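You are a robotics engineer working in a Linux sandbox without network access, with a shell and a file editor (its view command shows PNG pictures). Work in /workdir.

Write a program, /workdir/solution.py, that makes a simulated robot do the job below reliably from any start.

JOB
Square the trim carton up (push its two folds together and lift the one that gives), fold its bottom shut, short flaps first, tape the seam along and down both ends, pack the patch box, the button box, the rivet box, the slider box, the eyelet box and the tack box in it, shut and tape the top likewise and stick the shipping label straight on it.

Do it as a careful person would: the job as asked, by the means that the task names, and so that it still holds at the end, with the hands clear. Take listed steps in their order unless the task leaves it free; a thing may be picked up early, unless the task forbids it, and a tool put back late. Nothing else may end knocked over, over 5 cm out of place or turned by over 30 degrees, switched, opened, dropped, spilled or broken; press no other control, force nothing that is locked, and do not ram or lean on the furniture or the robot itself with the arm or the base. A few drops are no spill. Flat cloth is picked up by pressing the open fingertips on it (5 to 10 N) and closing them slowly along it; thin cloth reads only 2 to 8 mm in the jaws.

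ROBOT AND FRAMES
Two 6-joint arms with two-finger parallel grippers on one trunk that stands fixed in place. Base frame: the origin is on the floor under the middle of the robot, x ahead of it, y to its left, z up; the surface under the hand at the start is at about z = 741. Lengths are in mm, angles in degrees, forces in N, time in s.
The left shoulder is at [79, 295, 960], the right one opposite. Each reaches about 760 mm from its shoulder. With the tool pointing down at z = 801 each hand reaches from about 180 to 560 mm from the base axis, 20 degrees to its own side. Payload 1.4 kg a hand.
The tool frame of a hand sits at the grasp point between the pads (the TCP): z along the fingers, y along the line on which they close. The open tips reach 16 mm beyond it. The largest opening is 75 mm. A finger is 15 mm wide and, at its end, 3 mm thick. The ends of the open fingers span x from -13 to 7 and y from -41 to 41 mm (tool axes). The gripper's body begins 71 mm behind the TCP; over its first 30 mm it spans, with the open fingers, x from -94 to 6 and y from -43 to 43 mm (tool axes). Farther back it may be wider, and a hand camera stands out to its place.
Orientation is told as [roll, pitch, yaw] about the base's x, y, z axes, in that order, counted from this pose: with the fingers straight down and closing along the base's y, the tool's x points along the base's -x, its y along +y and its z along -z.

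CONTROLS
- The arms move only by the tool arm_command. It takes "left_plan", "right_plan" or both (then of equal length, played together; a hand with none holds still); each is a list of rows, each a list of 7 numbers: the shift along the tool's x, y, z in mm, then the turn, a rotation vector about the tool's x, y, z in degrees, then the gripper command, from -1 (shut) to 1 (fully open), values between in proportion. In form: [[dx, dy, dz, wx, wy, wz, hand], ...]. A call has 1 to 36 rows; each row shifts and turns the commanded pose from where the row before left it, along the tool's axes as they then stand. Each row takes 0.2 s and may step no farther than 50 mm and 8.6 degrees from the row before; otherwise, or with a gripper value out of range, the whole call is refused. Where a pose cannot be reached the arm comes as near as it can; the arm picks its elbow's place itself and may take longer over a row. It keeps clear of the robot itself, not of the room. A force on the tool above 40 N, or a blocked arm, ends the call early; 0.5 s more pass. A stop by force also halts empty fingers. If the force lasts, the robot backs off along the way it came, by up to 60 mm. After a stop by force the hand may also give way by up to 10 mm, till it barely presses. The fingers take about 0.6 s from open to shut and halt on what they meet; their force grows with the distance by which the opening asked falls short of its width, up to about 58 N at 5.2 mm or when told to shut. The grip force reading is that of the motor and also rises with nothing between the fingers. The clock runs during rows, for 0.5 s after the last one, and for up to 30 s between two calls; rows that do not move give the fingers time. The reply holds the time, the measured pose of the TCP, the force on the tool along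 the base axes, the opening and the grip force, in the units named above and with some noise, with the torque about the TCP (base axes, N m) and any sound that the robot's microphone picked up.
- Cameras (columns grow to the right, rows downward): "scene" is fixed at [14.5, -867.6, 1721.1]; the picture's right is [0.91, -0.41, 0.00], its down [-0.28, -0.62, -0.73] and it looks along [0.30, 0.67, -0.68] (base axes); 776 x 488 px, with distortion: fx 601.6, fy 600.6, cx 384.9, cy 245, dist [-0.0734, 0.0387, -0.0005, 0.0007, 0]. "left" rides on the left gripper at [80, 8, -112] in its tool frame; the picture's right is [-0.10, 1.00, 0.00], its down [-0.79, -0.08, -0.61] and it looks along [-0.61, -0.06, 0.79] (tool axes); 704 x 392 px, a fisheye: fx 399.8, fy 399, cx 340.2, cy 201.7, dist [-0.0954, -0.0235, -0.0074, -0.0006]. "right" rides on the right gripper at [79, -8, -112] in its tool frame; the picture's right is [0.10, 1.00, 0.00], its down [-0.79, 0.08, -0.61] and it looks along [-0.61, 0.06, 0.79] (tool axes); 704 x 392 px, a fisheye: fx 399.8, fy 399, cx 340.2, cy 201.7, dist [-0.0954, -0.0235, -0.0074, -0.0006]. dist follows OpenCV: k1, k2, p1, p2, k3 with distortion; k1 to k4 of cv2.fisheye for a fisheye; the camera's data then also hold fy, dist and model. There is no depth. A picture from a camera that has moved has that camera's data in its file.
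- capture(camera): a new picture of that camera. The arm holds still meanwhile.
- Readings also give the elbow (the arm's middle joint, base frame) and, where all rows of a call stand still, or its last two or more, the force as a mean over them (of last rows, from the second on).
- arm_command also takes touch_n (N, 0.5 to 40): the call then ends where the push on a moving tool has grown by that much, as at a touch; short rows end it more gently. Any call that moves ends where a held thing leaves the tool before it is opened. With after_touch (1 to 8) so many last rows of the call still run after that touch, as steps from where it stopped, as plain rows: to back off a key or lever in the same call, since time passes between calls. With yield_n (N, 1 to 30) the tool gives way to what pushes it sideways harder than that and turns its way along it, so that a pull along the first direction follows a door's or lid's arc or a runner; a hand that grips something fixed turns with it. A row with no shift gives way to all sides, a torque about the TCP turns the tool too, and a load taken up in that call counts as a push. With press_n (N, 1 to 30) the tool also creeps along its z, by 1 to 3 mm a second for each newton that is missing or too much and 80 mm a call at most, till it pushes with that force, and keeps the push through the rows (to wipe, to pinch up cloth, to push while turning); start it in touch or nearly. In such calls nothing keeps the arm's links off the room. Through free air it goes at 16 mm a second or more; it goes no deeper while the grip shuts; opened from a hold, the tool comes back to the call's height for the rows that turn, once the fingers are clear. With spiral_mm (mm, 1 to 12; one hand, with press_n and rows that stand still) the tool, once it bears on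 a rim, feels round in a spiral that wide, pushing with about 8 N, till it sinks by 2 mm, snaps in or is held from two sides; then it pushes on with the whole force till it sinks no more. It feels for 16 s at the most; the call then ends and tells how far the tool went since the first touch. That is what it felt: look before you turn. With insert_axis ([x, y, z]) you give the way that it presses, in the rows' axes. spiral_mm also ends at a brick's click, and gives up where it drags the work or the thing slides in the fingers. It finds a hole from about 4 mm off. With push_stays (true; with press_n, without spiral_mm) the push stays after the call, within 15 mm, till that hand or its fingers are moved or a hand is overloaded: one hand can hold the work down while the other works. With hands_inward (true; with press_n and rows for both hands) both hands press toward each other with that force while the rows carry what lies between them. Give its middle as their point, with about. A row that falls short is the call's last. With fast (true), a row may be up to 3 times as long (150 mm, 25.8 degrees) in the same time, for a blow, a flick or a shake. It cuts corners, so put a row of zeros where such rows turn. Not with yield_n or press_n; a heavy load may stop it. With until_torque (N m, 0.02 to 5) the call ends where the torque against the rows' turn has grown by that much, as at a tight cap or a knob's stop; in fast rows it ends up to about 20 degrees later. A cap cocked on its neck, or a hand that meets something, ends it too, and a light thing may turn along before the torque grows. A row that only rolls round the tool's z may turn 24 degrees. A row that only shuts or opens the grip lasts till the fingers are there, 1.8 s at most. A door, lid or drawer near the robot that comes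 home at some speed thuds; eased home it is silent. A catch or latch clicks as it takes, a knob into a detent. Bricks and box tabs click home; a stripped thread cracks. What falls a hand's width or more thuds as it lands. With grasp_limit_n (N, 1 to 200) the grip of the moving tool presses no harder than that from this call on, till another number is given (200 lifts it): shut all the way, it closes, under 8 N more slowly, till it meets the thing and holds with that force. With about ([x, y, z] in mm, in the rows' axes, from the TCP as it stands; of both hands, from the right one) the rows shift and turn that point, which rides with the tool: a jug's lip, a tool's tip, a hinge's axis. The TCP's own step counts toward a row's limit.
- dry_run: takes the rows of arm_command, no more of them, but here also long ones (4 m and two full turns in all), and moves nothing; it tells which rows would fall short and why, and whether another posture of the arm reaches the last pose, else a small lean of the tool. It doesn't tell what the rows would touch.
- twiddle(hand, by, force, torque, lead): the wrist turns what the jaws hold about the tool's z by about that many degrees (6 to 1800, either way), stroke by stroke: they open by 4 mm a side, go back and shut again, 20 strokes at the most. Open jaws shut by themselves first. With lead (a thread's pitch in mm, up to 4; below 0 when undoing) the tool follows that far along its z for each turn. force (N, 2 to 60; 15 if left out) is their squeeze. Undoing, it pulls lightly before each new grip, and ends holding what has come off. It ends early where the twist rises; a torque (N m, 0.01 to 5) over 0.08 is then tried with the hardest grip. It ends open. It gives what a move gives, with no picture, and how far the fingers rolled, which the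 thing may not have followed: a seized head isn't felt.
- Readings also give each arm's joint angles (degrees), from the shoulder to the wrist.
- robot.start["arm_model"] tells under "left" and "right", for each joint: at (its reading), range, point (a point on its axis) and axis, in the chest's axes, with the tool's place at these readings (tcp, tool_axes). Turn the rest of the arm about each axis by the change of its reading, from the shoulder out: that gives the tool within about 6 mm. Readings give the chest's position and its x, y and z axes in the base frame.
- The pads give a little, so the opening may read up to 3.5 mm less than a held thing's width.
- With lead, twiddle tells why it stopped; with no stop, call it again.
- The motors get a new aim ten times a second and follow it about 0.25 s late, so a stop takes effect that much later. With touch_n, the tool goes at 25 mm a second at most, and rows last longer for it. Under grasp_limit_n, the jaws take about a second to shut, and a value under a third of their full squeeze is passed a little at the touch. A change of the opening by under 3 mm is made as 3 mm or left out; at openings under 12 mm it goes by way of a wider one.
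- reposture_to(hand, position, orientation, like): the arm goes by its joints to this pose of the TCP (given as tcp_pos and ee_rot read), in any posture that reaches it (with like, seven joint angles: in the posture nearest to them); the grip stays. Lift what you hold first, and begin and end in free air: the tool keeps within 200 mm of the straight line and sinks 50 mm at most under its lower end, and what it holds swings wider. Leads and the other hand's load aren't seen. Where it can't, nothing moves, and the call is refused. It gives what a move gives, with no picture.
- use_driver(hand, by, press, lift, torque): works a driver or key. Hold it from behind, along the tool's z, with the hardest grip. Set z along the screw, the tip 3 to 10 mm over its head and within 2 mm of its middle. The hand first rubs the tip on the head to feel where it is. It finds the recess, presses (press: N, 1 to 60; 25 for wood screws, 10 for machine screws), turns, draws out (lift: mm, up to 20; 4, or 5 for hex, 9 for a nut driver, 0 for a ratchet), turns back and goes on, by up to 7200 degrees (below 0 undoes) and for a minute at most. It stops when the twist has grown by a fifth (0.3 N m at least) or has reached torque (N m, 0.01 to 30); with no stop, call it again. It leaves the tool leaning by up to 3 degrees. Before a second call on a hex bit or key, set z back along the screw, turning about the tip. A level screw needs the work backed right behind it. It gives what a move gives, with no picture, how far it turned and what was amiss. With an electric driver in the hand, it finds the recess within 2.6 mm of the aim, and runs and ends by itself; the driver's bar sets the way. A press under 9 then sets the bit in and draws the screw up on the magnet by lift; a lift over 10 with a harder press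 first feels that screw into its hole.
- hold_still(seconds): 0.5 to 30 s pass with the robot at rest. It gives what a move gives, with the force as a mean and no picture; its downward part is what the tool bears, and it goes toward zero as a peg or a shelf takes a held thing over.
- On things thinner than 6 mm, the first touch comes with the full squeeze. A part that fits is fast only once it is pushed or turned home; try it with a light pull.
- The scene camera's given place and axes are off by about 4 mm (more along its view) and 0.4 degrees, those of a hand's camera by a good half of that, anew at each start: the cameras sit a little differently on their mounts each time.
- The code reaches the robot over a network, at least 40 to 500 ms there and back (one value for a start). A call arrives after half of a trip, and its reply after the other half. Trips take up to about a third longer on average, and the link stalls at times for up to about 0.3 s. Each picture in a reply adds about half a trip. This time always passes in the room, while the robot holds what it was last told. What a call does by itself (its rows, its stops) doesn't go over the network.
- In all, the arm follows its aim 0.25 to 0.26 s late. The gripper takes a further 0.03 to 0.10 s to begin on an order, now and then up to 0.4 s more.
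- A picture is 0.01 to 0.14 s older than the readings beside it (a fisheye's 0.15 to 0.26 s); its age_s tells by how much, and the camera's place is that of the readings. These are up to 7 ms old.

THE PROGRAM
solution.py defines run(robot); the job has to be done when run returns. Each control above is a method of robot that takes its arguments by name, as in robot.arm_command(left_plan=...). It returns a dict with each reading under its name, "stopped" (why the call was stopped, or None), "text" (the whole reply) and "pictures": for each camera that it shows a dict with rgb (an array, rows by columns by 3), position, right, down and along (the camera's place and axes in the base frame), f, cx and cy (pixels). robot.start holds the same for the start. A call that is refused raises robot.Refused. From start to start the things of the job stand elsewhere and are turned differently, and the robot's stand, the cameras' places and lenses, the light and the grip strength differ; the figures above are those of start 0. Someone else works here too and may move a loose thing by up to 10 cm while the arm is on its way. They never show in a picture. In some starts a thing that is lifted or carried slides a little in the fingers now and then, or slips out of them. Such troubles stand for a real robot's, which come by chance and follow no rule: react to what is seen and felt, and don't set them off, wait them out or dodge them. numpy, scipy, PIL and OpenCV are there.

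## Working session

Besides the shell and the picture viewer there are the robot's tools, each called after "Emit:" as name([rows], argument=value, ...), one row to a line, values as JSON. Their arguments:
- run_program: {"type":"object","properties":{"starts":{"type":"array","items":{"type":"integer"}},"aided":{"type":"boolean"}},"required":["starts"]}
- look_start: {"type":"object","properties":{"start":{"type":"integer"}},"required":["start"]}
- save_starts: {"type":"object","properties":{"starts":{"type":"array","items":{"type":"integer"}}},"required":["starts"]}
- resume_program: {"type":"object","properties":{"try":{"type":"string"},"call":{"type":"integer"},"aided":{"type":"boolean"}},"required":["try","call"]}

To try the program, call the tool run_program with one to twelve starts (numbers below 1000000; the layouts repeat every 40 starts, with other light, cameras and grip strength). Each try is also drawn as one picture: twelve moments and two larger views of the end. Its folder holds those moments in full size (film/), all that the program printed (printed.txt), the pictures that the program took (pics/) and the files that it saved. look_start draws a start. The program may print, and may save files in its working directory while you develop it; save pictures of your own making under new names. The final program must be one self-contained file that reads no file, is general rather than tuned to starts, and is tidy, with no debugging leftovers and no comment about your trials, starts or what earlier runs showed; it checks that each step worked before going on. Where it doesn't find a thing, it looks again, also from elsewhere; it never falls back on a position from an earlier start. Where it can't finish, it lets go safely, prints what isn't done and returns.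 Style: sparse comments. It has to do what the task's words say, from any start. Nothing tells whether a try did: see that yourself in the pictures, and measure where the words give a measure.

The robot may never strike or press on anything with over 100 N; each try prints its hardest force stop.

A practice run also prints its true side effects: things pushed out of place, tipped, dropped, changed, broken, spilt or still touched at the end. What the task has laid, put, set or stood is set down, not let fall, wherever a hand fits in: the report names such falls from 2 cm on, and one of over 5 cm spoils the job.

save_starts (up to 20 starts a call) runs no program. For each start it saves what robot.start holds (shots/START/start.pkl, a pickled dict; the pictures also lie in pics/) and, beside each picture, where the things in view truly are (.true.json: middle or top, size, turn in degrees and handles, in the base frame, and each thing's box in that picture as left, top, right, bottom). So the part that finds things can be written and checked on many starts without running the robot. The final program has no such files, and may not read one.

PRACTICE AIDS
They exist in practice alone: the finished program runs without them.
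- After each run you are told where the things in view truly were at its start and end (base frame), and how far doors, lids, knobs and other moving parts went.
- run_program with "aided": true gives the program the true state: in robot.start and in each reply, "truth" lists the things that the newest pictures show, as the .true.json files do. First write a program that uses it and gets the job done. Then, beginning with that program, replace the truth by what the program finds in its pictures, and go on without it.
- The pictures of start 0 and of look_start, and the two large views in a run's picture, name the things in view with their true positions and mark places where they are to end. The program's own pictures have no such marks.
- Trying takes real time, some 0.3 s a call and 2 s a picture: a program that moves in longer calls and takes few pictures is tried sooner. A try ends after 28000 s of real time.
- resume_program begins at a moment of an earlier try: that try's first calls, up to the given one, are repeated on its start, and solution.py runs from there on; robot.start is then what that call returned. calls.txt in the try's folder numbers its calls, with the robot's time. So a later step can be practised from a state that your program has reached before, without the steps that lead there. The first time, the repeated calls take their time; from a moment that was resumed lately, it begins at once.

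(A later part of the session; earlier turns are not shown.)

View /workdir/runs/122_start212/film.png

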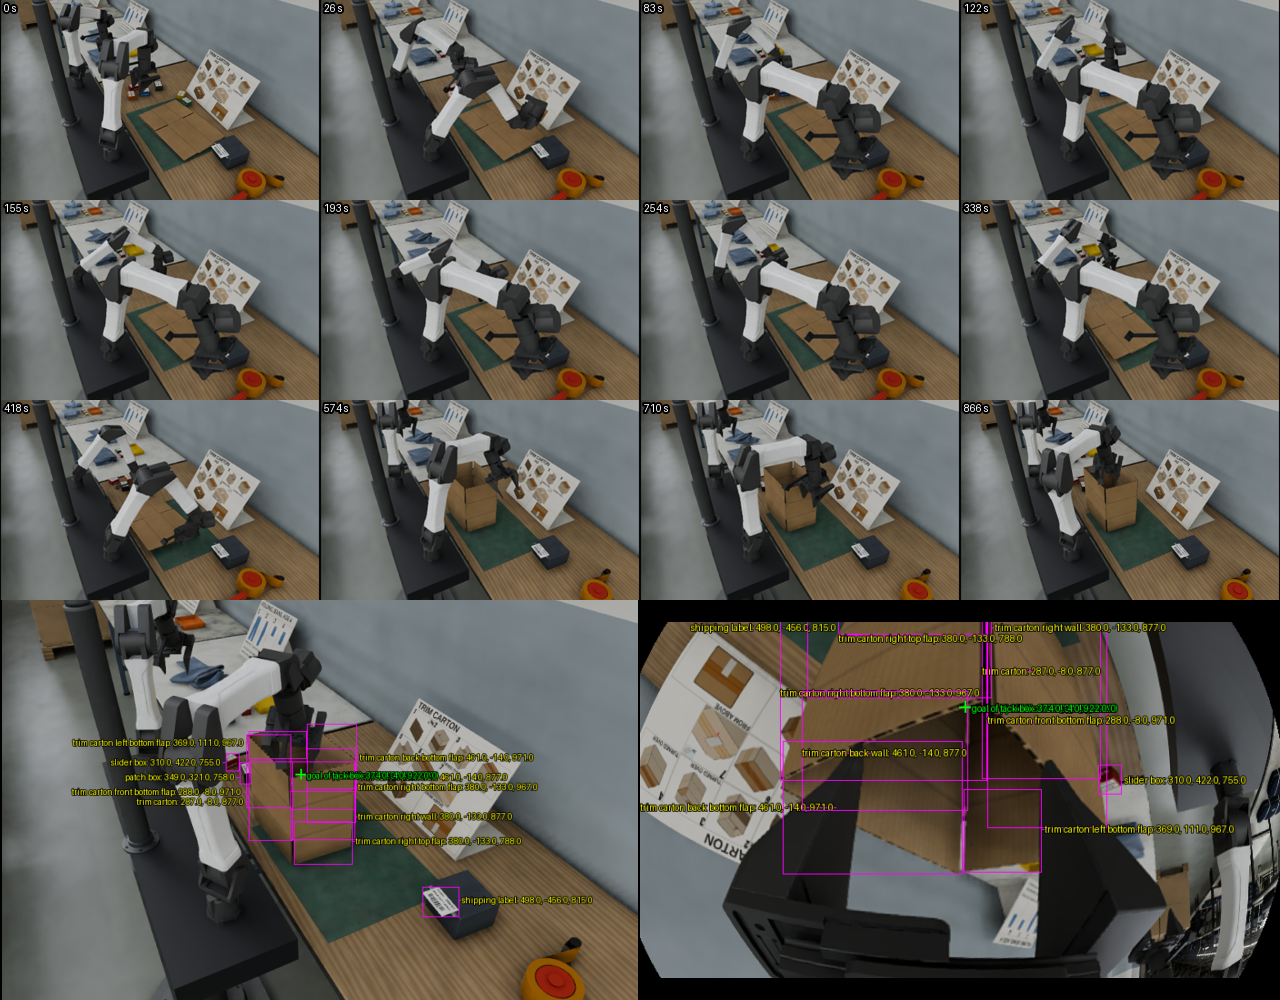

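```bash
cd /workdir && cat tmp/vc.py; cat tmp/lib.py; sed -n '/^def gun_/,/^def [a-fh-z]/p' src/b_shapes.py src/e_grips.py; grep -n "def .*gun\|GUN" src/*.py; sed -n '270,280p' runs/122_start212/calls.txt | cut -c1-300
```

```text
exec(open('/workdir/tmp/lib.py').read())
ims=[]
for n in sys.argv[2:]:
    k,vs,a=load(path(n,sys.argv[1]))
    for v in vs:
        im=cv2.resize(v.rgb,None,fx=.8,fy=.8,interpolation=cv2.INTER_AREA).copy()
        cv2.putText(im,n,(4,16),0,0.5,(255,255,0),1); ims.append(im)
save('/workdir/tmp/m.png',ims,2,0.8)
import glob,pickle,json,os,sys
src = "".join(open(f).read() for f in sorted(glob.glob("/workdir/src/*.py")))
exec(src)
np.set_printoptions(suppress=True, linewidth=200, precision=1)
def note(*a,**k): pass
def scene_cam(run, img=None):
    d=glob.glob('/workdir/runs/%s'%run)[0]; j=json.load(open(d+'/pics/000_scene.json'))
    j=j.get('camera',j); j['rgb']=cv2.imread(img or d+'/pics/000_scene.png')[...,::-1].copy(); return Cam(j)
def edges_of(b):
    c,R,h=b; P=[c+R@(h*V(i,j,0)) for i,j in ((1,1),(1,-1),(-1,-1),(-1,1))]; return list(zip(P,P[1:]+P[:1]))
def draw(cam,img,segs,col=(0,255,255),sc=1):
    for a,b in segs:
        uv=(cam.project(np.linspace(a,b,12))+0.5)*sc-0.5; cv2.polylines(img,[np.round(uv*8).astype(np.int32)],False,col,1,cv2.LINE_AA,3)
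    return img
def load(f):
    kind, vs, args = pickle.load(open(f,'rb')); out=[]
    for v in vs:
        c=object.__new__(Cam); c.__dict__.update(v); c.rgb=cv2.imdecode(v['rgb'],1); out.append(c)
    def un(x):
        if isinstance(x,tuple) and len(x)==2 and isinstance(x[0],str) and x[0]=='Carton':
            c=object.__new__(Carton); c.__dict__.update(x[1]); return c
        return x
    return kind,out,[un(x) for x in args]
def save(f,ims,cols=None,gamma=1):
    if not isinstance(ims,list): ims=[ims]
    cols=cols or len(ims)
    ims=[np.dstack([i]*3) if i.ndim==2 else i for i in ims]
    h=max(i.shape[0] for i in ims); w=max(i.shape[1] for i in ims)
    ims=[np.pad(i,((0,h-i.shape[0]+2),(0,w-i.shape[1]+2),(0,0))) for i in ims]
    while len(ims)%cols: ims.append(ims[0]*0)
    m=np.vstack([np.hstack(ims[k:k+cols]) for k in range(0,len(ims),cols)])[:,:,::-1]
    cv2.imwrite(f,(255*(np.clip(m,0,255)/255.)**gamma).astype(np.uint8))
def I(v): return ",".join("%d" % round(x) for x in np.ravel(v))
def surveys():
    d={}
    for f in sorted(glob.glob('/workdir/runs/*/see_*survey.pkl')): d[int(f.split('/')[-2].split('start')[1])]=f
    return dict(sorted(d.items()))
def seen(views): return {n:t for v in views for n,t in v.truth.items()}
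_d=open('/workdir/devlib.py').read()
exec(_d[_d.index('def true_carton'):_d.index('LAYOUT = ')])
def cartons(pat='*'):
    return sorted(glob.glob('/workdir/runs/%s/see_*_carton.pkl'%pat))
def name(f): return f.split('/')[-2].replace('_start',':')+':'+f.split('see_')[1][:3]
def path(n,kind):
    a,b,c=n.split(':'); return '/workdir/runs/%s_start%s/see_%s_%s.pkl'%(a,b,c,kind)
WB=pickle.load(open('/workdir/tmp/wb.pkl','rb')) if os.path.exists('/workdir/tmp/wb.pkl') else {}
_load=load
def load(f):
    k,vs,a=_load(f); st=int(f.split('/')[-2].split('start')[1])
    for v in vs:
        if not hasattr(v,'gain'): v.gain=WOOD/WB.get(st,WB[0])[getattr(v,'side','left')]
        if not hasattr(v,'robot'): v.robot=np.zeros((0,4))
    return k,vs,a
def gun_blocks(origin, R):
    """The gun's origin lies 65 mm ahead of the middle of its handle; R's columns run ahead, toward the roll and up."""
    return [block(origin + R @ V(*at), half, R) for at, half in
            (((-62, 0, 0), (63, 12, 16)), ((61, 28, 0), (56, 56, 29)), ((140, -15, 0), (43, 32, 29)))]


def feeder_blocks(label):
def gun_grip(gun, flip):
    """Flip 1 has the camera over the handle's end; flip -1, the grip for taping, has it over the roll."""
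    origin, G = gun
    tilt = 25 if flip > 0 else 20
    fingers, closing = V(sin(tilt), 0, -cos(tilt)), EY * flip
    return origin + G @ V(-35, 0, -6), G @ np.column_stack([np.cross(closing, fingers), closing, fingers])


def gun_spheres(held):
    S = np.array([(x, 0, 0, 15) for x in range(-125, 0, 24)] + [(169, -24, z, 12) for z in (-17, 0, 17)]
                 + [(61 + 30 * cos(t), 32 + 30 * sin(t), z, 22) for t in range(0, 360, 60) for z in (-9, 9)]
                 + [(125, -10, z, 14) for z in (-16, 16)], float)
    return np.column_stack([S[:, :3] @ held[1].T + held[0], S[:, 3]])


def label_grip(label, side, pitch, off=0, up=0):
src/b_shapes.py:10:GUN_HEIGHT, ROLLER, HUB = 769.0, V(173, -36, 0), V(61, 26.5, 26)
src/b_shapes.py:88:def gun_blocks(origin, R):
src/d_see.py:386:def gun_shape(origin, R, spacing=6):
src/d_see.py:399:def fit_gun(view, guess):
src/d_see.py:416:def gun_about(views, spot):
src/d_see.py:417:    shapes = [gun_shape(V(*spot[:2], GUN_HEIGHT) - rz(yaw) @ HUB * V(1, 1, 0), rz(yaw), 12) for yaw in range(0, 360, 8)]
src/d_see.py:422:def find_gun(views, table):
src/d_see.py:423:    shape = search(views, blobs(views, "tape", GUN_HEIGHT + 10, 130, table), gun_about)
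src/e_grips.py:59:def gun_grip(gun, flip):
src/e_grips.py:67:def gun_spheres(held):
src/e_grips.py:194:    def gun(self, along, up, lean, push=0, lift=0):
src/f_job.py:14:GUN = "tape gun"
src/f_job.py:140:        if self.handled == GUN:
src/g_tape.py:4:    def look_for_gun(self, views=()):
src/g_tape.py:5:        self.gun = self.look_for(GUN, partial(find_gun, table=self.table), "right", views)
src/g_tape.py:8:    def see_gun(self, guess):
src/g_tape.py:16:    def gun_room(self, flip, *guns):
src/g_tape.py:20:    def take_gun(self, flip, height=40):
src/g_tape.py:21:        arms, self.handled = self.arms, GUN
src/g_tape.py:44:    def put_gun(self, gun, height=40):
src/g_tape.py:60:            gun = V(x, y, GUN_HEIGHT) + rz(yaw) @ EX * 35, rz(yaw)
src/g_tape.py:67:    def move_gun(self, goal, within):
src/g_tape.py:75:    def ready_gun(self):
src/g_tape.py:79:    def return_gun(self):
270 536.5 s arm_command
271 536.6 s capture
272 538.2 s arm_command
273 539.2 s arm_command
274 540.6 s arm_command
275 541.8 s arm_command
276 544.5 s arm_command
277 548.6 s arm_command
278 548.7 s capture
279 548.8 s capture
280 554.1 s arm_command
```

```bash
cd /workdir && sed -n 380,430p src/d_see.py; cat > tmp/vg.py <<'EOF'
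exec(open('/workdir/tmp/lib.py').read())
ims=[]
for n in ('122:212:268','122:212:271'):
    k,vs,a=load(path(n,'gun')); v=vs[0]; g=fit_gun(v,a[0]); im=v.rgb.copy()
    print(n,'guess',I(a[0][0]),'fit',I(g[0]),I(np.degrees(np.arctan2(g[1][1,0],g[1][0,0]))), {k:t for k,t in v.truth.items() if 'gun' in k})
    for b in gun_blocks(*g): draw(v,im,edges_of(b))
    ims.append(im)
k,vs,a=load(path('122:212:294','search'))
for v in vs:
    t={k:t for k,t in v.truth.items() if 'gun' in k}
    if t and len(ims)<4: print(t); ims.append(v.rgb)
save('/workdir/tmp/m.png',ims,2,0.8)
EOF
python3 tmp/vg.py
```

```text
    mouth = carton.top() + EZ * 30 + (square(100, 2) * V(1, 0.7, 0)).reshape(101, 101, 3) @ carton.R.T
    seen = [(evidence(view, 1, (mouth - view.p) @ view.R, LAYER[BOX_PAINT[name]]) > 0.3).sum() for view in views]
    note("   %s in the carton: %s" % (name, seen))
    return max(seen) > 6


def gun_shape(origin, R, spacing=6):
    handle = block(origin + R @ V(-60, 0, 1), (65, 10.3, 12), R)
    shape = Shape(origin, R, spacing, faces(handle))
    for sheet in faces(handle):
        shape.fill(sheet, "red", 0.4)
        shape.outline(sheet, 0.7)
    hub = origin + R @ HUB
    spokes = np.array([R @ V(cos(a), sin(a), 0) for a in np.arange(0, 360, 1.3 * spacing)])
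    for radius, paint, weight in ((18, "red", 0.2), (31, "red", 0.4), (35.5, None, 1), (46, "tape", 0.4), (52.5, None, 0.7)):
        shape.dots(hub + spokes * radius, paint, weight, np.cross(EZ, spokes))
    return shape


def fit_gun(view, guess):
    shape = locate([gun_shape(guess[0], rz(yaw) @ guess[1]) for yaw in (-12, 0, 12)], [view], square(27, 3), (-4, 0, 4), 6, (2.1, 1, 0.5))
    return (shape.centre, shape.R) if sure(shape, [view], 0.18, 0.12, 0.1) else None


def fit_roller(view, guess, across):
    """Where the middle of the hanging gun's roller is, by the tape that runs round it; or None."""
    aside, up = np.meshgrid(np.arange(-70, 71), np.arange(-42, 26))
    hue, rich, _ = hsv(view.sample(guess + across * aside[..., None] + EZ * up[..., None], blur(view.rgb, 0.7)) * view.gain)
    tape = np.float32(np.clip((rich - 0.6) / 0.2, 0, 1) * (np.abs(hue - 34) < 9))
    without_glint = cv2.morphologyEx(tape, cv2.MORPH_CLOSE, np.ones((9, 1)))
    end = np.pad(np.ones((12, 49), np.float32), ((6, 0), (6, 6)))
    _, match, _, (i, j) = cv2.minMaxLoc(cv2.matchTemplate(without_glint, end / end.sum() - (1 - end) / (1 - end).sum(), cv2.TM_CCORR))
    note("   support %d" % (100 * match))
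    return guess + across * (i - 40) + EZ * (j - 25) if match > 0.7 else None


def gun_about(views, spot):
    shapes = [gun_shape(V(*spot[:2], GUN_HEIGHT) - rz(yaw) @ HUB * V(1, 1, 0), rz(yaw), 12) for yaw in range(0, 360, 8)]
    shape = locate(shapes, views, square(45, 5), (0,), 6, (4, 2.5, 1.5))
    return gun_shape(shape.centre, shape.R)


def find_gun(views, table):
    shape = search(views, blobs(views, "tape", GUN_HEIGHT + 10, 130, table), gun_about)
    return shape and (shape.centre, shape.R)


def label_shape(centre, R, feeder, spacing=5):
    sheet = block(centre - EZ * 2.5 * feeder, (LABEL[1] / 2, LABEL[0] / 2, 0), R)
    body = faces(block(centre + R @ V(-62, 0, -40), (57, 57, 34), R)) if feeder else []
    shape = Shape(centre, R, spacing, body + [sheet])
122:212:268 guess 469,-658,769 fit 475,-655,769 1 {'red tape gun': {'name': 'red tape gun', 'centre': [494.0, -637.0, 769.0], 'size': [307.0, 125.0, 58.0], 'yaw': 3.0, 'tilt': 0, 'foot_top_z': [740.0, 798.0], 'handles': [[402.0, -659.0, 769.0]]}}
122:212:271 guess 475,-655,769 fit 481,-656,769 2 {'red tape gun': {'name': 'red tape gun', 'centre': [494.0, -637.0, 769.0], 'size': [307.0, 125.0, 58.0], 'yaw': 3.0, 'tilt': 0, 'foot_top_z': [740.0, 798.0], 'handles': [[402.0, -659.0, 769.0]]}}
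{'red tape gun': {'name': 'red tape gun', 'centre': [563.0, -749.0, 769.0], 'size': [307.0, 125.0, 58.0], 'yaw': 52.0, 'tilt': 0, 'foot_top_z': [740.0, 798.0], 'handles': [[519.0, -833.0, 769.0]]}}
```

View /workdir/tmp/m.png

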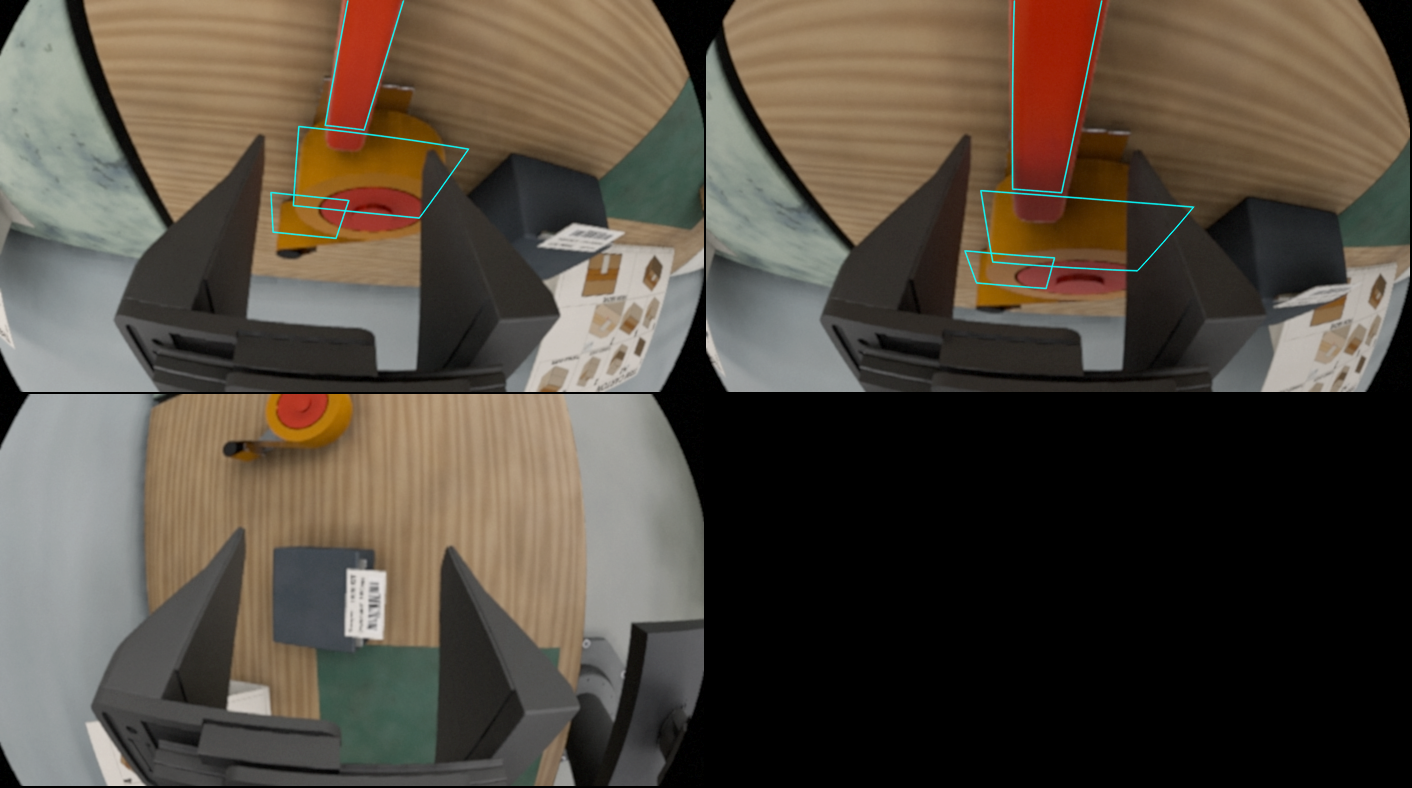

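```bash
cd /workdir && cat tmp/st.py; sed -n '/def play/,$p' src/b_arms.py
```

```text
from lib import *
import base64
def states(run): return {x['n']:x for x in map(json.loads,open('/workdir/runs/%s/state.txt'%run))}
class R_: pass
def jobat(run,n):
    x=states(run)[n]; r=R_(); r.start=pickle.load(open('/workdir/shots/0/start.pkl','rb')); r.start.update(x['last']); job=Job(r); a=job.arms
    fixed={k:a.room[k] for k in ('fixed','table')}
    d,a.error,a.weight,a.load,a.room,a.slack,a.holds,a.gain=pickle.loads(base64.b64decode(x['job'])); a.room.update(fixed)
    for k,(cls,v) in d.items():
        if cls: o=object.__new__(globals()[cls]); o.__dict__.update(v); v=o
        setattr(job,k,v)
    a.sent={s:(np.array(v[0]),np.array(v[1])) for s,v in x['cmd'].items()}; a.grip=x['grip']; a.correct(a.error); return job
def nearest(a,s,q,groups=None,top=3):
    P,r=a.spheres(s,q); n=len(P); nl=len(a.load[s]); nf=n-15-nl-17; out=[]
    lab=lambda k:"finger" if k<nf else "body" if k<nf+12 else "wrist" if k<nf+14 else "cam" if k<nf+17 else "load" if k<n-15 else "arm%d"%(k-n+15)
    for g,B in a.room.items():
        if groups and g not in groups: continue
        for j,(c,T,h) in enumerate(B):
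            d=(np.linalg.norm(np.maximum(np.abs((P-c)@T)-h,0),axis=1)-r)[:-2]; k=d.argmin(); out.append((int(d[k]),'%s%d-%s@%s'%(g,j,lab(k),I(P[k]))))
    return sorted(out)[:top]
    def play(self, paths, **options):
        """Sends one row for each pose."""
        orders = {s: [] for s in paths}
        for s, path in paths.items():
            q = self.aim(s)
            for p, R, _ in path:
                before, (q, miss) = q, self.kin[s].ik(p, R, q)
                if miss > 1.5:
                    raise Failed("a pose is out of reach")
                self.slack[s] = np.clip(self.slack[s] + q - before, -SLACK, SLACK)
                orders[s].append(self.nominal[s].chain(q - self.error[s][:6] - self.kin[s].sag(q) - self.droop(s, q))[:2])
        first = 0
        while first < max(map(len, paths.values())):
            plans = {s + "_plan": [] for s in paths}
            for s, path in paths.items():
                for (p, R), (*pose, grip) in zip(orders[s][first:first + 36], path[first:first + 36]):
                    p0, R0 = self.sent[s]
                    row = np.r_[R0.T @ (p - p0), rotvec(R0.T @ R)]
                    row *= min(1, 49.5 / (norm(row[:3]) + 1e-9), 8.5 / (norm(row[3:]) + 1e-9)) * (norm(row) > 0.2)
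                    plans[s + "_plan"].append([*row.tolist(), float(np.clip(grip, SHUT, OPEN))])
                    self.sent[s] = p0 + R0 @ row[:3], R0 @ from_rotvec(row[3:])
                    self.cmd[s], self.grip[s] = tuple(pose), grip
            self.last = self.robot.arm_command(**plans, **options)
            stopped, held_back = self.last["stopped"] or "", self.mind_shortfall()
            if stopped:
                self.sent.update({s: self.reading(s) for s in SIDES if s in paths or s in stopped})
                self.correct(self.error)
            slipped = re.search(r"row (\d+) \((\w+) hand\): the held thing left", stopped)
            for s, width in self.holds.items():
                if width is not None and (self.width(s) < width - 7 or slipped and slipped[2] == s):
                    self.release(s)
                    raise Failed("a held thing slipped out of the fingers")
            if (stopped or held_back) and not slipped:
                raise (Failed if stopped else HeldBack)("an arm was stopped")
            first += max(int(slipped[1]) - 1, 0) if slipped else 36

    def mind_shortfall(self):
        """After a row that fell short, the robot's aim lies nearer to the hand; tells whether it kept an arm off itself."""
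        found = re.findall(r"(left|right) hand out of reach.*: (.*?); short by ([\d.]+) mm and ([\d.]+) degrees", self.last["text"])
        for s, why, far, angle in found:
            (p, R), (at, H) = self.sent[s], self.reading(s)
            self.sent[s] = p + capped(at - p, float(far)), R @ from_rotvec(capped(rotvec(R.T @ H), float(angle)))
            self.correct(self.error)
            _, _, trunk = self.room["fixed"][0]
            trunk[0] += 4 * ("body" in why)
        return "would meet" in self.last["text"]

    def release(self, s):
        self.holds[s], self.load[s], self.weight[s] = None, np.zeros((0, 4)), (0.0, np.zeros(3))

    def go(self, step=30, rows=1, **options):
        """Straight lines through the poses given under left and right, in step with each other."""
        ways = {s: options.pop(s) for s in SIDES if s in options}
        ways = {s: w if isinstance(w, list) else [w] for s, w in ways.items()}
        at = {s: (*self.cmd[s], self.grip[s]) for s in ways}
        paths = {s: [] for s in ways}
        for k in range(max(map(len, ways.values()))):
            to = {s: (*w[min(k, len(w) - 1)], at[s][2])[:3] for s, w in ways.items()}
            spin = {s: rotvec(at[s][1].T @ to[s][1]) for s in ways}
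            n = max([rows] + [math.ceil(max(norm(to[s][0] - at[s][0]) / step, norm(spin[s]) / min(8, step / 2))) for s in ways])
            for s in ways:
                paths[s] += [(at[s][0] + (to[s][0] - at[s][0]) * i / n, at[s][1] @ from_rotvec(spin[s] * i / n), to[s][2])
                             for i in range(1, n + 1)]
            at = to
        self.play(paths, **options)

    def reach(self, s, pose, tries=1, step=15, tolerance=1.5):
        """Goes straight to a pose, making up for each joint's lag and friction; returns by how much it was missed."""
        goal = self.solve(s, pose[0], pose[1])
        if goal is None:
            raise Failed("a pose is out of reach")
        for _ in range(tries):
            way = goal - self.q(s)
            lead = (SLACK * np.clip(way / 0.3, -1, 1) - self.slack[s]) * (way * self.slack[s] < 0.5 * SLACK * np.abs(way)) * (np.abs(way) > 0.12)
            order = goal + np.clip(self.aim(s) - self.q(s) + 0.8 * lead, -3, 3)
            self.go(step=step, rows=2, **{s: (*self.kin[s].chain(order)[:2], *pose[2:])})
            miss = self.pose(s)[0] - pose[0]
            if norm(miss) < tolerance:
                break
        return miss

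    def jaws(self, s, grip, **options):
        self.go(rows=3, **{s: (*self.cmd[s], grip)}, **options)
        return self.width(s)

    def spheres(self, s, q):
        p, R, joints, axs = self.kin[s].chain(q)
        hand = np.vstack([hand_spheres(37.5 * (self.grip[s] + 1)), self.load[s]])
        links = np.vstack([joints[4] + axs[4] * 22, (joints[3] + joints[4]) / 2, np.linspace(joints[3], joints[2], 7),
                           np.linspace(joints[2], joints[1], 5)[1:], [joints[0] + EZ * z for z in (-10, -70)]])
        return np.vstack([hand[:, :3] @ R.T + p, links]), np.r_[hand[:, 3], np.full(len(links), 38)]

    def clearance(self, qs, moving):
        boxes = [b for group in self.room.values() for b in group]
        centre, turned, half = (np.array(a) for a in zip(*boxes))
        body = {s: self.spheres(s, q) for s, q in qs.items()}
        (P, r), (Q, t) = body["left"], body["right"]
        least = (cdist(P, Q) - r[:, None] - t).min() - 20
        for s in moving:
            P, r = body[s]
            outside = np.abs(np.einsum("bpi,bij->bpj", P[:-2] - centre[:, None], turned)) - half[:, None]
            least = min(least, (np.linalg.norm(np.maximum(outside, 0), axis=2) - r[:-2]).min(),
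                        (cdist(P[:-13], P[-6:]) - r[:-13, None] - r[-6:]).min())
        return least

    def route(self, goals, margin, tries):
        """A smooth curve in joint space that keeps clear of the room and the other arm."""
        now = {s: self.aim(s) for s in SIDES}
        ends = [self.clearance(now, goals), self.clearance({**now, **goals}, goals)]
        if ends[1] < 0:
            return None
        rng = np.random.default_rng(0)
        for attempt in range(tries):
            spread = V(22, 14, 22, 35, 35, 30) * min(1.5, attempt / 30)
            knots = {s: np.array([now[s], *np.clip([now[s] + (q - now[s]) * f + rng.normal(size=6) * spread for f in (1 / 3, 2 / 3)],
                                                  self.kin[s].lim[:, 0] + 4, self.kin[s].lim[:, 1] - 4), q]) for s, q in goals.items()}

            def curve(t, knots=knots):
                return {s: V((1 - t) ** 3, 3 * t * (1 - t) ** 2, 3 * t * t * (1 - t), t ** 3) @ k for s, k in knots.items()}

            if all(self.clearance({**now, **curve(t)}, goals) >= min(margin, ends[0] - 3 + 100 * t, ends[1] - 3 + 100 * (1 - t))
                   for t in (np.arange(1, 37) * 17 % 37) / 37):
                return curve
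        return None

    def travel(self, speed=1.0, margin=28, grip=None, still=0, **targets):
        """Moves through free air to poses or joint angles; a new grip is taken on the way."""
        goals = {s: t if isinstance(t, np.ndarray) else self.solve(s, t[0], t[1]) for s, t in targets.items()}
        if any(q is None for q in goals.values()):
            raise Failed("a pose is out of reach")
        grips = {s: self.grip[s] if grip is None else grip[s] if isinstance(grip, dict) else grip for s in goals}
        self.grip.update({s: max(self.grip[s], g) for s, g in grips.items()})
        curve = self.route(goals, margin, 150 if len(goals) > 1 else 500)
        if curve is None and len(goals) > 1:
            for s, q in goals.items():
                self.travel(speed, margin, grips[s], still, **{s: q})
            return
        if curve is None:
            self.go(rows=3, **{s: (*self.cmd[s], grips[s]) for s in goals})
            curve = self.route(goals, margin / 2, 500)
        if curve is None:
            raise Failed("no free way for the arm")
        fine = np.linspace(0, 1, 41)
        poses = [[self.kin[s].chain(q)[:2] for s, q in curve(t).items()] for t in fine]
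        length = np.cumsum([0] + [1e-6 + max(max(norm(b[0] - a[0]) / 44, norm(rotvec(a[1].T @ b[1])) / 7.5) for a, b in zip(*pair))
                                  for pair in zip(poses, poses[1:])])
        pace = np.ones(math.ceil(length[-1] / speed) + 1)
        pace[[0, -1]] = 0.5
        times = np.r_[np.interp(np.cumsum(pace) / pace.sum() * length[-1], length, fine), np.ones(still)]
        self.play({s: [(*self.kin[s].chain(curve(t)[s])[:2], grips[s]) for t in times] for s in goals})
        # The summed-up rows drift from the robot's own aim; free air shows by how much.
        for s in goals:
            if not self.weight[s][0]:
                summed = self.motors(s, self.sent[s])
                drift = self.motors(s, self.reading(s)) + self.slack[s] - summed
                note("WARN drift %s %s" % (s, drift) if np.abs(drift).max() > 1.5 else "")
                self.sent[s] = self.nominal[s].chain(summed + drift * (1 if np.abs(drift).max() > 2 else 0.2))[:2]
        self.correct(self.error)

    def picture(self, camera):
        reply = self.robot.capture(camera=camera)
        self.last = {**self.last, **reply}
        cam = Cam(reply["pictures"][camera])
        if camera in SIDES:
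            p, R = self.reading(camera)
            cam.side, cam.joints, cam.gain = camera, self.q(camera) - self.error[camera][:6], self.gain.get(camera)
            cam.mount = R.T @ (cam.p - p), R.T @ cam.R
            cam.p, cam.R = camera_pose(self.nominal[camera], cam, self.error[camera])
        cam.robot = np.vstack([np.column_stack(self.spheres(s, self.q(s))) for s in SIDES if s != camera])
        return cam

    def gaze(self, s, eye, at, spin=0):
        """Joint angles that put a hand camera at eye, with the point at above the fingertips in its picture."""
        R = turn(at - eye, spin) @ axes(at - eye, EZ * (at - eye)[2]) @ turn(EY, 22)
        return self.solve(s, eye - R @ V(80, 8 * SIGN[s], -112), R)


def camera_pose(kin, cam, error):
    p, R = kin.chain(cam.joints + error[:6])[:2]
    return p + error[6:9] + R @ (cam.mount[0] + error[9:12]), R @ from_rotvec(error[12:]) @ cam.mount[1]
```

```bash
cd /workdir/tmp && cat > gs.py <<'EOF'
from st import *
job=jobat('122_start212',266); a=job.arms
gun=(V(481,-656,769),rz(2)); goal=job.regrip_spot(); print('goal',I(goal[0]),I(goal[1][:,0]*100), [job.gun_room(f,gun,goal) for f in (1,-1)])
pose=gun_grip(gun,1); job.gun_held=in_hand(pose,*gun); a.room['gun']=[]; a.load['right']=gun_spheres(job.gun_held); a.grip['right']=-1
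start=a.solve('right',*raised(pose,40)[:2]); end=a.solve('right',*raised(holding(job.gun_held,*goal),40)[:2])
aim=a.aim; a.aim=lambda s: start if s=='right' else aim(s)
c=a.route({'right':end},28,500)
for t in np.linspace(0,1,11):
    p,R=a.kin['right'].chain(c(t)['right'])[:2]; G=R@job.gun_held[1]; print('%.1f'%t,I(p+R@job.gun_held[0]),I(rotvec(G)),nearest(a,'right',c(t)['right'],top=1))
for t in np.linspace(0,1,6):
    q=start+(end-start)*t; p,R=a.kin['right'].chain(q)[:2]; G=R@job.gun_held[1]; print('direct %.1f'%t,I(p+R@job.gun_held[0]),I(rotvec(G)),nearest(a,'right',q,top=1))
print([ (I(b[0]),I(b[2])) for b in a.room['feeder']])
EOF
python3 gs.py; cd ..; grep -h -A3 "slipped out of the fingers.*\(gun\|tape\)" runs/*/log.txt | grep TROUBLE | cut -c1-170;  grep -l "slipped out of the fingers.*\(gun\|tape\)" runs/*/log.txt
```

```text
goal 350,-451,769 57,82,0 [9.968956305886337, -9.326382961481457]
0.0 481,-656,809 0,0,2 [(36, 'table0-load@525,-596,800')]
0.1 526,-650,880 -7,-15,20 [(50, 'fixed0-arm12@99,-311,961')]
0.2 532,-632,926 -13,-22,33 [(50, 'fixed0-arm12@99,-311,961')]
0.3 514,-608,944 -15,-23,42 [(50, 'fixed0-arm12@99,-311,961')]
0.4 481,-581,940 -15,-19,47 [(50, 'fixed0-arm12@99,-311,961')]
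0.5 436,-549,922 -11,-13,51 [(50, 'fixed0-arm12@99,-311,961')]
0.6 387,-515,899 -6,-5,54 [(50, 'fixed0-arm12@99,-311,961')]
0.7 343,-484,875 -1,2,57 [(50, 'fixed0-arm12@99,-311,961')]
0.8 315,-460,853 3,6,57 [(50, 'fixed0-arm12@99,-311,961')]
0.9 313,-449,830 3,6,57 [(46, 'table0-load@423,-320,800')]
1.0 350,-451,809 0,0,55 [(37, 'table0-load@372,-410,800')]
direct 0.0 481,-656,809 0,0,2 [(36, 'table0-load@525,-596,800')]
direct 0.2 461,-618,810 0,1,13 [(3, 'feeder0-load@523,-545,817')]
direct 0.4 438,-578,811 -1,2,23 [(-22, 'feeder0-load@509,-513,798')]
direct 0.6 412,-537,811 -1,2,34 [(-21, 'feeder1-load@472,-489,817')]
direct 0.8 382,-494,810 0,1,45 [(-11, 'feeder1-load@479,-413,823')]
direct 1.0 350,-451,809 0,0,55 [(37, 'table0-load@372,-410,800')]
[('563,-465,777', '55,57,37'), ('502,-461,811', '28,44,10')]
#577 TROUBLE a held thing slipped out of the fingers tape:1828>run_tape:1798>travel:493>play:388
#603 TROUBLE a held thing slipped out of the fingers tape:1825>take_gun:1747>go:410>play:388
#573 TROUBLE a held thing slipped out of the fingers tape:1863>run_tape:1816>travel:498>play:391
#148 TROUBLE a held thing slipped out of the fingers ready_gun:1800>move_gun:1794>take_gun:1765>go:413>play:391
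#310 TROUBLE a held thing slipped out of the fingers tape:1873>put_gun:1774>travel:490>play:383
#692 TROUBLE a held thing slipped out of the fingers tape:1873>put_gun:1774>travel:490>play:383
#250 TROUBLE a held thing slipped out of the fingers tape:1913>take_gun:1804>go:409>play:387
#612 TROUBLE a held thing slipped out of the fingers tape:1934>take_gun:1825>go:413>play:391
#620 TROUBLE a held thing slipped out of the fingers tape:1937>run_tape:1892>roll:1381>go:413>play:391
#651 TROUBLE a held thing slipped out of the fingers tape:1934>take_gun:1825>go:413>play:391
#276 TROUBLE a held thing slipped out of the fingers ready_gun:1903>move_gun:1898>put_gun:1873>travel:513>play:395
runs/059_start18/log.txt
runs/076_start18/log.txt
runs/088_start11/log.txt
runs/090_start18/log.txt
runs/090_start2/log.txt
runs/092_start26/log.txt
runs/092_start29/log.txt
runs/096_start57/log.txt
runs/101_start100/log.txt
runs/101_start101/log.txt
runs/101_start88/log.txt
runs/122_start212/log.txt
```

```bash
cd /workdir && sed -n '/def solve/,/def play/p' src/b_arms.py; sed -n '/^class Table/,/^def /p' src/*.py | head -50; sed -n '/^def apart/,/^def /p;/^def footprint/,/^def /p' src/*.py; ls -d runs/*_start{2[0-9],6[0-9],10[0-9],14[0-9]}/state.txt 2>/dev/null | tail -30 | tr '\n' ' '
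```

```text
    def solve(self, s, p, R):
        """Joint angles for a pose, or None."""
        q = self.kin[s].rough(p, R)
        if q is None or self.kin[s].margin(q) < -0.5:
            return None
        q, miss = self.kin[s].ik(p, R, q)
        return q if miss < 0.5 else None

    def first_in_reach(self, s, *poses):
        return next((pose for pose in poses if self.solve(s, *pose) is not None), poses[-1])

    def ease(self, s, poses, floor=-99):
        """The least room, in the joints and around the arm, along a row of poses; gives up at floor."""
        qs = [self.kin[s].rough(*pose[:2]) for pose in poses]
        least = min(-99 if q is None else min(self.kin[s].margin(q), q[2] - 22) for q in qs)
        for q in qs:
            if least > floor:
                least = min(least, 2 * self.clearance({OTHER[s]: PARK, s: q}, [s]))
        return least

    def easiest(self, s, options, enough=99):
        """Of (choice, poses) pairs, the room and the choice of the first with enough room, else of the one with most."""
        best = -99, None
        for choice, poses in options:
            room = self.ease(s, poses, best[0]) if best[0] < enough else -99
            if room > best[0]:
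                best = room, choice
        return best

    def lever(self, s, q, point):
        _, R, J = self.kin[s].jac(q)
        return J[:3] + np.cross(J[3:].T, R @ point).T

    def force(self, s, point):
        """The force that the hand exerts at a point of the tool, from how far the joints lag."""
        q = self.true(s, self.motors(s, self.reading(s)))
        torque = STIFFNESS * np.radians(self.aim(s) - q)
        return np.linalg.lstsq(self.lever(s, q, point).T / FRICTION[:, None], torque / FRICTION, rcond=None)[0]

    def bend(self, s, pose, force, point):
        """The command that brings the soft arm to a pose while it exerts a force there."""
        q = self.solve(s, pose[0], pose[1])
        if q is None:
            raise Failed("a pose is out of reach")
        kin = self.kin[s]
        q = np.clip(q + np.degrees(self.lever(s, q, point).T @ force / STIFFNESS), kin.lim[:, 0] + 1, kin.lim[:, 1] - 1)
        return (*kin.chain(q)[:2], *pose[2:])

    def play(self, paths, **options):
class Table:
    """Where the wooden table ends; its edges run along the robot's axes."""

    def __init__(self, views):
        spots = level_grid(TABLE)
        x, y = spots[:, 0, 0], spots[0, :, 1]
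        wood = painted(views, "wood", spots) - painted(views, "white", spots) - 0.15
        along, across = np.cumsum(wood[(x > 330) & (x < 760)].mean(0)), np.cumsum(wood[:, (y > -560) & (y < 420)].mean(1))
        self.near, self.left, self.right = x[across[x < 400].argmin()] + 3, y[y > 300][along[y > 300].argmax()] + 2, y[along[y < -400].argmin()] + 3

    def under(self, points, beyond=0):
        return (points[..., 0] > self.near - beyond) & (points[..., 1] < self.left + beyond) & (points[..., 1] > self.right - beyond)

    def holds(self, points, margin=8):
        return bool(self.under(points, -margin).all())


# ---------------------------------------------------------------- how the hands meet the things

PAD = V(-3, 0, 8)


def box_grip(box, axis, flip, lean=0, twist=0, off=0):
def footprint(blocks):
    """The corners, the middles of the sides and the centres of level blocks, halfway up."""
    return np.array([centre + R @ (half * V(i, j, 0)) for centre, R, half in blocks for i in (1, 0, -1) for j in (1, 0, -1)]).reshape(-1, 3)


def distance(points, blocks):
def apart(these, those):
    """The gap between two groups of level blocks."""
    return min(distance(footprint(these), those), distance(footprint(those), these))


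# ---------------------------------------------------------------- self-calibration

# For each arm: joint zeros, shift of its base, shift and turn of its camera; and how far each may be off.
SPREAD = V(0.4, 0.5, 0.5, 4, 2.5, 4, 2, 2, 2, 2.4, 2.4, 2.4, 0.25, 0.25, 0.25)


def soften(r):
runs/094_start21/state.txt runs/094_start22/state.txt runs/094_start26/state.txt runs/094_start29/state.txt runs/095_start20/state.txt runs/096_start20/state.txt runs/096_start21/state.txt runs/096_start22/state.txt runs/096_start62/state.txt runs/096_start66/state.txt runs/096_start69/state.txt runs/097_start22/state.txt runs/098_start22/state.txt runs/099_start21/state.txt runs/100_start21/state.txt runs/101_start100/state.txt runs/101_start101/state.txt runs/101_start102/state.txt runs/101_start109/state.txt runs/102_start102/state.txt runs/103_start102/state.txt runs/104_start109/state.txt runs/105_start109/state.txt runs/106_start109/state.txt runs/107_start102/state.txt runs/108_start102/state.txt runs/109_start102/state.txt runs/110_start102/state.txt runs/111_start102/state.txt runs/113_start142/state.txt 
```

```bash
cd /workdir && python3 - <<'EOF'
import sys; sys.path.insert(0,'tmp')
from ed import sub
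sub('src/g_tape.py','''    def move_gun(self, goal, within):
''','''    def low_way(self, goal):
        """Poses that carry the gun low and level over the table, round the feeder; or None."""
        origin, G = self.gun
        spin = rotvec(goal[1] @ G.T)
        for *bow, ahead in sorted(itertools.product(range(-160, 41, 20), range(-80, 81, 20), (0,), (0, 0.25, -0.25, 0.5, -0.5)), key=norm):
            guns = [(origin + (goal[0] - origin + V(*bow) * 4 * (1 - t)) * t, from_rotvec(spin * t * (1 + ahead * 4 * (1 - t))) @ G)
                    for t in np.linspace(0, 1, 11)[1:-1]]
            poses = [raised(holding(self.gun_held, *gun), 40) for gun in guns]
            if all(self.table.holds(footprint(gun_blocks(*gun)[1:]), -8) for gun in guns) and self.arms.is_free("right", poses, 20):
                return poses
        return None

    def move_gun(self, goal, within):
''')
sub('src/g_tape.py','''            self.put_gun(goal)
        raise Failed("the tape gun does not stay''','''            way = self.low_way(goal)
            note("low way %s" % (way and I(way[4][0])))
            if way:
                self.arms.go(right=way, step=25)
            self.put_gun(goal)
        raise Failed("the tape gun does not stay''')
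sub('src/b_arms.py','''    def easiest(self, s, options''','''    def is_free(self, s, poses, margin):
        qs = (self.solve(s, *pose) for pose in poses)
        return all(q is not None and self.kin[s].margin(q) > 1 and self.clearance({OTHER[s]: self.aim(OTHER[s]), s: q}, [s]) > margin for q in qs)

    def easiest(self, s, options''')
EOF
cd tmp && cat > gs2.py <<'EOF'
from st import *
import time
runs=[d.split('/')[-2] for p in ('121','122','092','120') for d in sorted(glob.glob('/workdir/runs/%s_start*/state.txt'%p))]
for run in runs:
    t=open('/workdir/runs/%s/log.txt'%run).read()
    out=run+' '
    for step in (3,17):
        m=re.search(r'== %d [^:]*: call (\d+)'%step,t)
        if not m: continue
        try: job=jobat(run,int(m[1]))
        except Exception as e: out+=' ERR %r'%e; continue
        a=job.arms; gun=job.gun
        try: goal=job.regrip_spot() if step==3 else job.gun_home
        except Exception as e: out+=' ERR %r'%e; continue
        flip=max((1, -1), key=lambda flip: min(job.gun_room(flip, gun, goal), 8))
        pose=gun_grip(gun,flip); job.gun_held=in_hand(pose,*gun); a.room['gun']=[]; a.load['right']=gun_spheres(job.gun_held); a.grip['right']=-1
        start=a.solve('right',*raised(pose,40)[:2]); end=a.solve('right',*raised(holding(job.gun_held,*goal),40)[:2])
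        aim=a.aim; a.aim=lambda s: start if s=='right' else aim(s)
        c=a.route({'right':end},28,500); P=[]
        for u in np.linspace(0,1,11):
            p,R=a.kin['right'].chain(c(u)['right'])[:2]; P.append((p+R@job.gun_held[0])[2]-769)
        t0=time.time(); way=job.low_way(goal)
        mid=way and way[4][0]+way[4][1]@job.gun_held[0]-(gun[0]+goal[0])/2
        out+=' | flip %d old high %d ends %d,%d new %s %.1fs'%(flip,max(P),a.clearance({'left':aim('left'),'right':start},['right']),a.clearance({'left':aim('left'),'right':end},['right']),way and I(mid),time.time()-t0)
    print(out)
EOF
export OMP_NUM_THREADS=1; python3 gs2.py
```

```text
121_start200  | flip 1 old high 40 ends 37,37 new 0,0,40 0.0s | flip 1 old high 40 ends 37,37 new 0,0,40 0.0s
121_start201  | flip 1 old high 40 ends 36,37 new 0,0,40 0.0s | flip 1 old high 40 ends 37,36 new 0,0,40 0.0s
121_start202  | flip 1 old high 164 ends 37,32 new 0,-40,40 0.7s | flip 1 old high 166 ends 16,37 new -40,-40,40 0.3s
121_start203  | flip 1 old high 40 ends 37,37 new 0,0,40 0.0s | flip 1 old high 40 ends 37,37 new 0,0,40 0.0s
121_start204  | flip 1 old high 178 ends 36,37 new -60,-20,40 1.2s | flip 1 old high 383 ends 31,36 new -80,0,40 0.7s
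121_start205  | flip 1 old high 40 ends 37,37 new 0,0,40 0.0s | flip 1 old high 40 ends 37,37 new 0,0,40 0.0s
121_start206  | flip 1 old high 172 ends 33,37 new -100,-40,40 1.7s | flip 1 old high 388 ends 37,36 new -100,-60,40 1.5s
121_start207  | flip 1 old high 174 ends 36,37 new -80,-60,40 1.9s | flip 1 old high 200 ends 31,36 new -100,-40,40 1.3s
121_start208  | flip 1 old high 72 ends 21,37 new 0,0,40 0.0s | flip 1 old high 72 ends 37,20 new 0,0,40 0.0s
121_start209  | flip 1 old high 71 ends 37,37 new 0,0,40 0.0s | flip 1 old high 40 ends 37,37 new 0,0,40 0.0s
122_start210  | flip 1 old high 168 ends 37,29 new -80,-40,40 1.8s | flip 1 old high 119 ends 22,37 new -80,-60,40 1.1s
122_start211  | flip 1 old high 40 ends 37,37 new 0,0,40 0.0s | flip 1 old high 40 ends 37,37 new 0,0,40 0.0s
122_start212  | flip 1 old high 175 ends 36,37 new -120,-40,40 2.3s
122_start213  | flip 1 old high 72 ends 37,37 new 0,0,40 0.0s | flip 1 old high 67 ends 37,37 new 0,0,40 0.0s
122_start214  | flip 1 old high 168 ends 36,37 new -100,-40,40 2.3s | flip 1 old high 326 ends 25,36 new -120,0,40 1.4s
122_start215  | flip 1 old high 169 ends 36,37 new -40,0,40 0.4s | flip 1 old high 363 ends 37,36 new -40,0,40 0.3s
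122_start216  | flip 1 old high 166 ends 36,37 new -120,20,40 2.0s | flip 1 old high 356 ends 37,36 new -120,0,40 1.5s
122_start217  | flip 1 old high 40 ends 37,37 new 0,0,40 0.0s | flip 1 old high 40 ends 37,37 new 0,0,40 0.0s
122_start218  | flip 1 old high 40 ends 37,32 new 0,0,40 0.0s | flip 1 old high 40 ends 30,37 new 0,0,40 0.0s
122_start219  | flip 1 old high 40 ends 37,37 new 0,0,40 0.0s | flip 1 old high 40 ends 34,37 new 0,0,40 0.0s
092_start20  | flip 1 old high 40 ends 37,37 new 0,0,40 0.0s
092_start21  | flip 1 old high 240 ends 37,37 new 0,-20,40 0.2s
092_start22 
092_start23  | flip 1 old high 170 ends 37,33 new -60,-40,40 1.6s | flip 1 old high 144 ends 20,37 new -60,-40,40 0.6s
092_start24  | flip 1 old high 164 ends 37,37 new -100,-60,40 2.5s | flip 1 old high 196 ends 29,37 new -120,-20,40 1.5s
092_start25  | flip 1 old high 71 ends 37,34 new 0,0,40 0.0s | flip 1 old high 67 ends 29,37 new 0,0,40 0.0s
092_start26  | flip 1 old high 40 ends 36,33 new 0,0,40 0.0s
092_start27  | flip 1 old high 174 ends 36,37 new -100,0,40 2.4s | flip 1 old high 374 ends 37,36 new -80,-60,40 1.4s
092_start28  | flip 1 old high 128 ends 24,36 new -80,-40,40 1.5s | flip 1 old high 350 ends 32,28 new -100,0,40 1.3s
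092_start29  | flip 1 old high 40 ends 36,37 new 0,0,40 0.0s
120_start70  | flip 1 old high 40 ends 37,37 new 0,0,40 0.0s | flip 1 old high 40 ends 37,37 new 0,0,40 0.0s
120_start71  | flip 1 old high 176 ends 36,37 new -60,-40,40 1.4s | flip 1 old high 391 ends 37,37 new -80,0,40 0.9s
120_start72  | flip 1 old high 72 ends 21,37 new 0,0,40 0.0s | flip 1 old high 40 ends 37,28 new 0,0,40 0.0s
120_start73  | flip 1 old high 40 ends 37,35 new 0,0,40 0.0s | flip 1 old high 40 ends 37,37 new 0,0,40 0.0s
120_start74  | flip 1 old high 284 ends 21,37 new -80,-80,40 1.7s | flip 1 old high 374 ends 33,27 new -120,-20,40 1.6s
120_start75  | flip 1 old high 266 ends 21,37 new -100,-40,40 1.5s | flip 1 old high 358 ends 37,28 new -100,-40,40 1.7s
120_start76  | flip 1 old high 49 ends 36,37 new 0,0,40 0.0s | flip 1 old high 238 ends 37,37 new 0,0,40 0.0s
120_start77  | flip 1 old high 40 ends 37,37 new 0,0,40 0.0s | flip 1 old high 40 ends 37,37 new 0,0,40 0.0s
120_start78  | flip 1 old high 256 ends 25,20 new -60,-20,40 1.1s | flip 1 old high 160 ends 10,33 new -60,-40,40 0.5s
120_start79  | flip 1 old high 115 ends 37,37 new -40,0,40 0.4s | flip 1 old high 115 ends 35,37 new -40,0,40 0.3s
```

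```bash
cd /workdir && python3 - <<'EOF'
import sys; sys.path.insert(0,'tmp')
from ed import sub
t=open('src/g_tape.py').read()
a=t.index('    def low_way'); b=t.index('    def move_gun')
t=t[:a]+'''    def low_way(self, goal):
        """Poses that carry the gun low and level over the table and round the feeder, if there is such a way."""
        origin, G = self.gun
        spin = rotvec(goal[1] @ G.T)
        bends = sorted(itertools.product(range(-160, 41, 20), range(-80, 81, 20), (0,), (0, 0.25, -0.25, 0.5, -0.5)), key=norm)
        for margin, (*bow, ahead) in itertools.product((30, 20), bends):
            guns = [(origin + (goal[0] - origin + V(*bow) * 4 * (1 - t)) * t, from_rotvec(spin * t * (1 + ahead * 4 * (1 - t))) @ G)
                    for t in np.linspace(0, 1, 12)[1:-1]]
            poses = [raised(holding(self.gun_held, *gun), 40) for gun in guns]
            if all(self.table.holds(footprint(gun_blocks(*gun)[1:]), -8) for gun in guns) and self.arms.is_free("right", poses, margin):
                return poses
        return []

'''+t[b:]
open('src/g_tape.py','w').write(t)
sub('src/g_tape.py','''            way = self.low_way(goal)
            note("low way %s" % (way and I(way[4][0])))
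            if way:
                self.arms.go(right=way, step=25)
            self.put_gun(goal)
''','''            self.put_gun(goal, 40, self.low_way(goal))
''')
sub('src/g_tape.py','''    def put_gun(self, gun, height=40):
        arms = self.arms
        pose = holding(self.gun_held, *gun)
        arms.travel(right=self.above(pose, height), speed=0.7)
        arms.go(right=[raised(pose, by) for by in (40, 25, 12, 3)], step=25)
''','''    def put_gun(self, gun, height, way=()):
        arms = self.arms
        pose = holding(self.gun_held, *gun)
        note("low way %s" % (way and I(way[4][0])))
        if not way:
            arms.travel(right=self.above(pose, height), speed=0.7)
        arms.go(right=[*way, *(raised(pose, by) for by in (40, 38, 25, 12, 3))], step=25)
''')
EOF
grep -n "put_gun" src/*.py; cd tmp; export OMP_NUM_THREADS=1; python3 gs2.py | grep -v "new -*[0-9]*,-*[0-9]*,40 0.0s.*new -*[0-9]*,-*[0-9]*,40 0.0s" | sed 's/flip 1 old high//g'
```

```text
src/g_tape.py:44:    def put_gun(self, gun, height, way=()):
src/g_tape.py:87:            self.put_gun(goal, 40, self.low_way(goal))
src/g_tape.py:183:            self.put_gun(rest, 160)
121_start202  |  164 ends 37,32 new -33,-43,40 1.4s |  166 ends 16,37 new -66,-36,40 0.6s
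121_start204  |  178 ends 36,37 new -58,-50,40 1.6s |  383 ends 31,36 new -80,10,40 0.7s
121_start206  |  172 ends 33,37 new -93,-66,40 1.8s |  388 ends 37,36 new -124,-33,40 1.6s
121_start207  |  174 ends 36,37 new -93,-66,40 1.9s |  200 ends 31,36 new -144,-13,40 1.4s
121_start208  |  72 ends 21,37 new 1,-18,40 0.0s |  72 ends 37,20 new 0,-22,40 0.2s
122_start210  |  168 ends 37,29 new -92,-45,40 1.9s |  119 ends 22,37 new -105,-54,40 1.2s
122_start212  |  175 ends 36,37 new -153,-9,40 2.3s
122_start214  |  168 ends 36,37 new -138,30,40 2.8s |  326 ends 25,36 new -119,-11,40 1.2s
122_start215  |  169 ends 36,37 new -40,-28,40 0.8s |  363 ends 37,36 new -39,-11,40 0.4s
122_start216  |  166 ends 36,37 new -117,31,40 4.2s |  356 ends 37,36 new -100,-31,40 2.7s
092_start20  |  40 ends 37,37 new 5,0,40 0.0s
092_start21  |  240 ends 37,37 new -31,-24,40 0.5s
092_start22 
092_start23  |  170 ends 37,33 new -53,-64,40 1.8s |  144 ends 20,37 new -65,-54,40 0.7s
092_start24  |  164 ends 37,37 new -96,-68,40 4.9s |  196 ends 29,37 new -121,-31,40 2.7s
092_start26  |  40 ends 36,33 new 6,-4,40 0.0s
092_start27  |  174 ends 36,37 new -94,-48,40 2.2s |  374 ends 37,36 new -104,-31,40 1.3s
092_start28  |  128 ends 24,36 new -76,-65,40 1.4s |  350 ends 32,28 new -82,-34,40 2.6s
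092_start29  |  40 ends 36,37 new 1,-7,40 0.0s
120_start71  |  176 ends 36,37 new -75,-29,40 1.8s |  391 ends 37,37 new -83,-30,40 1.0s
120_start74  |  284 ends 21,37 new -137,12,40 1.7s |  374 ends 33,27 new -121,-12,40 3.3s
120_start75  |  266 ends 21,37 new -117,-8,40 1.4s |  358 ends 37,28 new -101,-52,40 1.8s
120_start76  |  49 ends 36,37 new -14,-3,40 0.2s |  238 ends 37,37 new -26,3,40 0.0s
120_start78  |  256 ends 25,20 new -53,-42,40 1.2s |  160 ends 10,33 new -85,-37,40 0.8s
120_start79  |  115 ends 37,37 new -41,-47,40 0.9s |  115 ends 35,37 new -38,-12,40 0.3s
```

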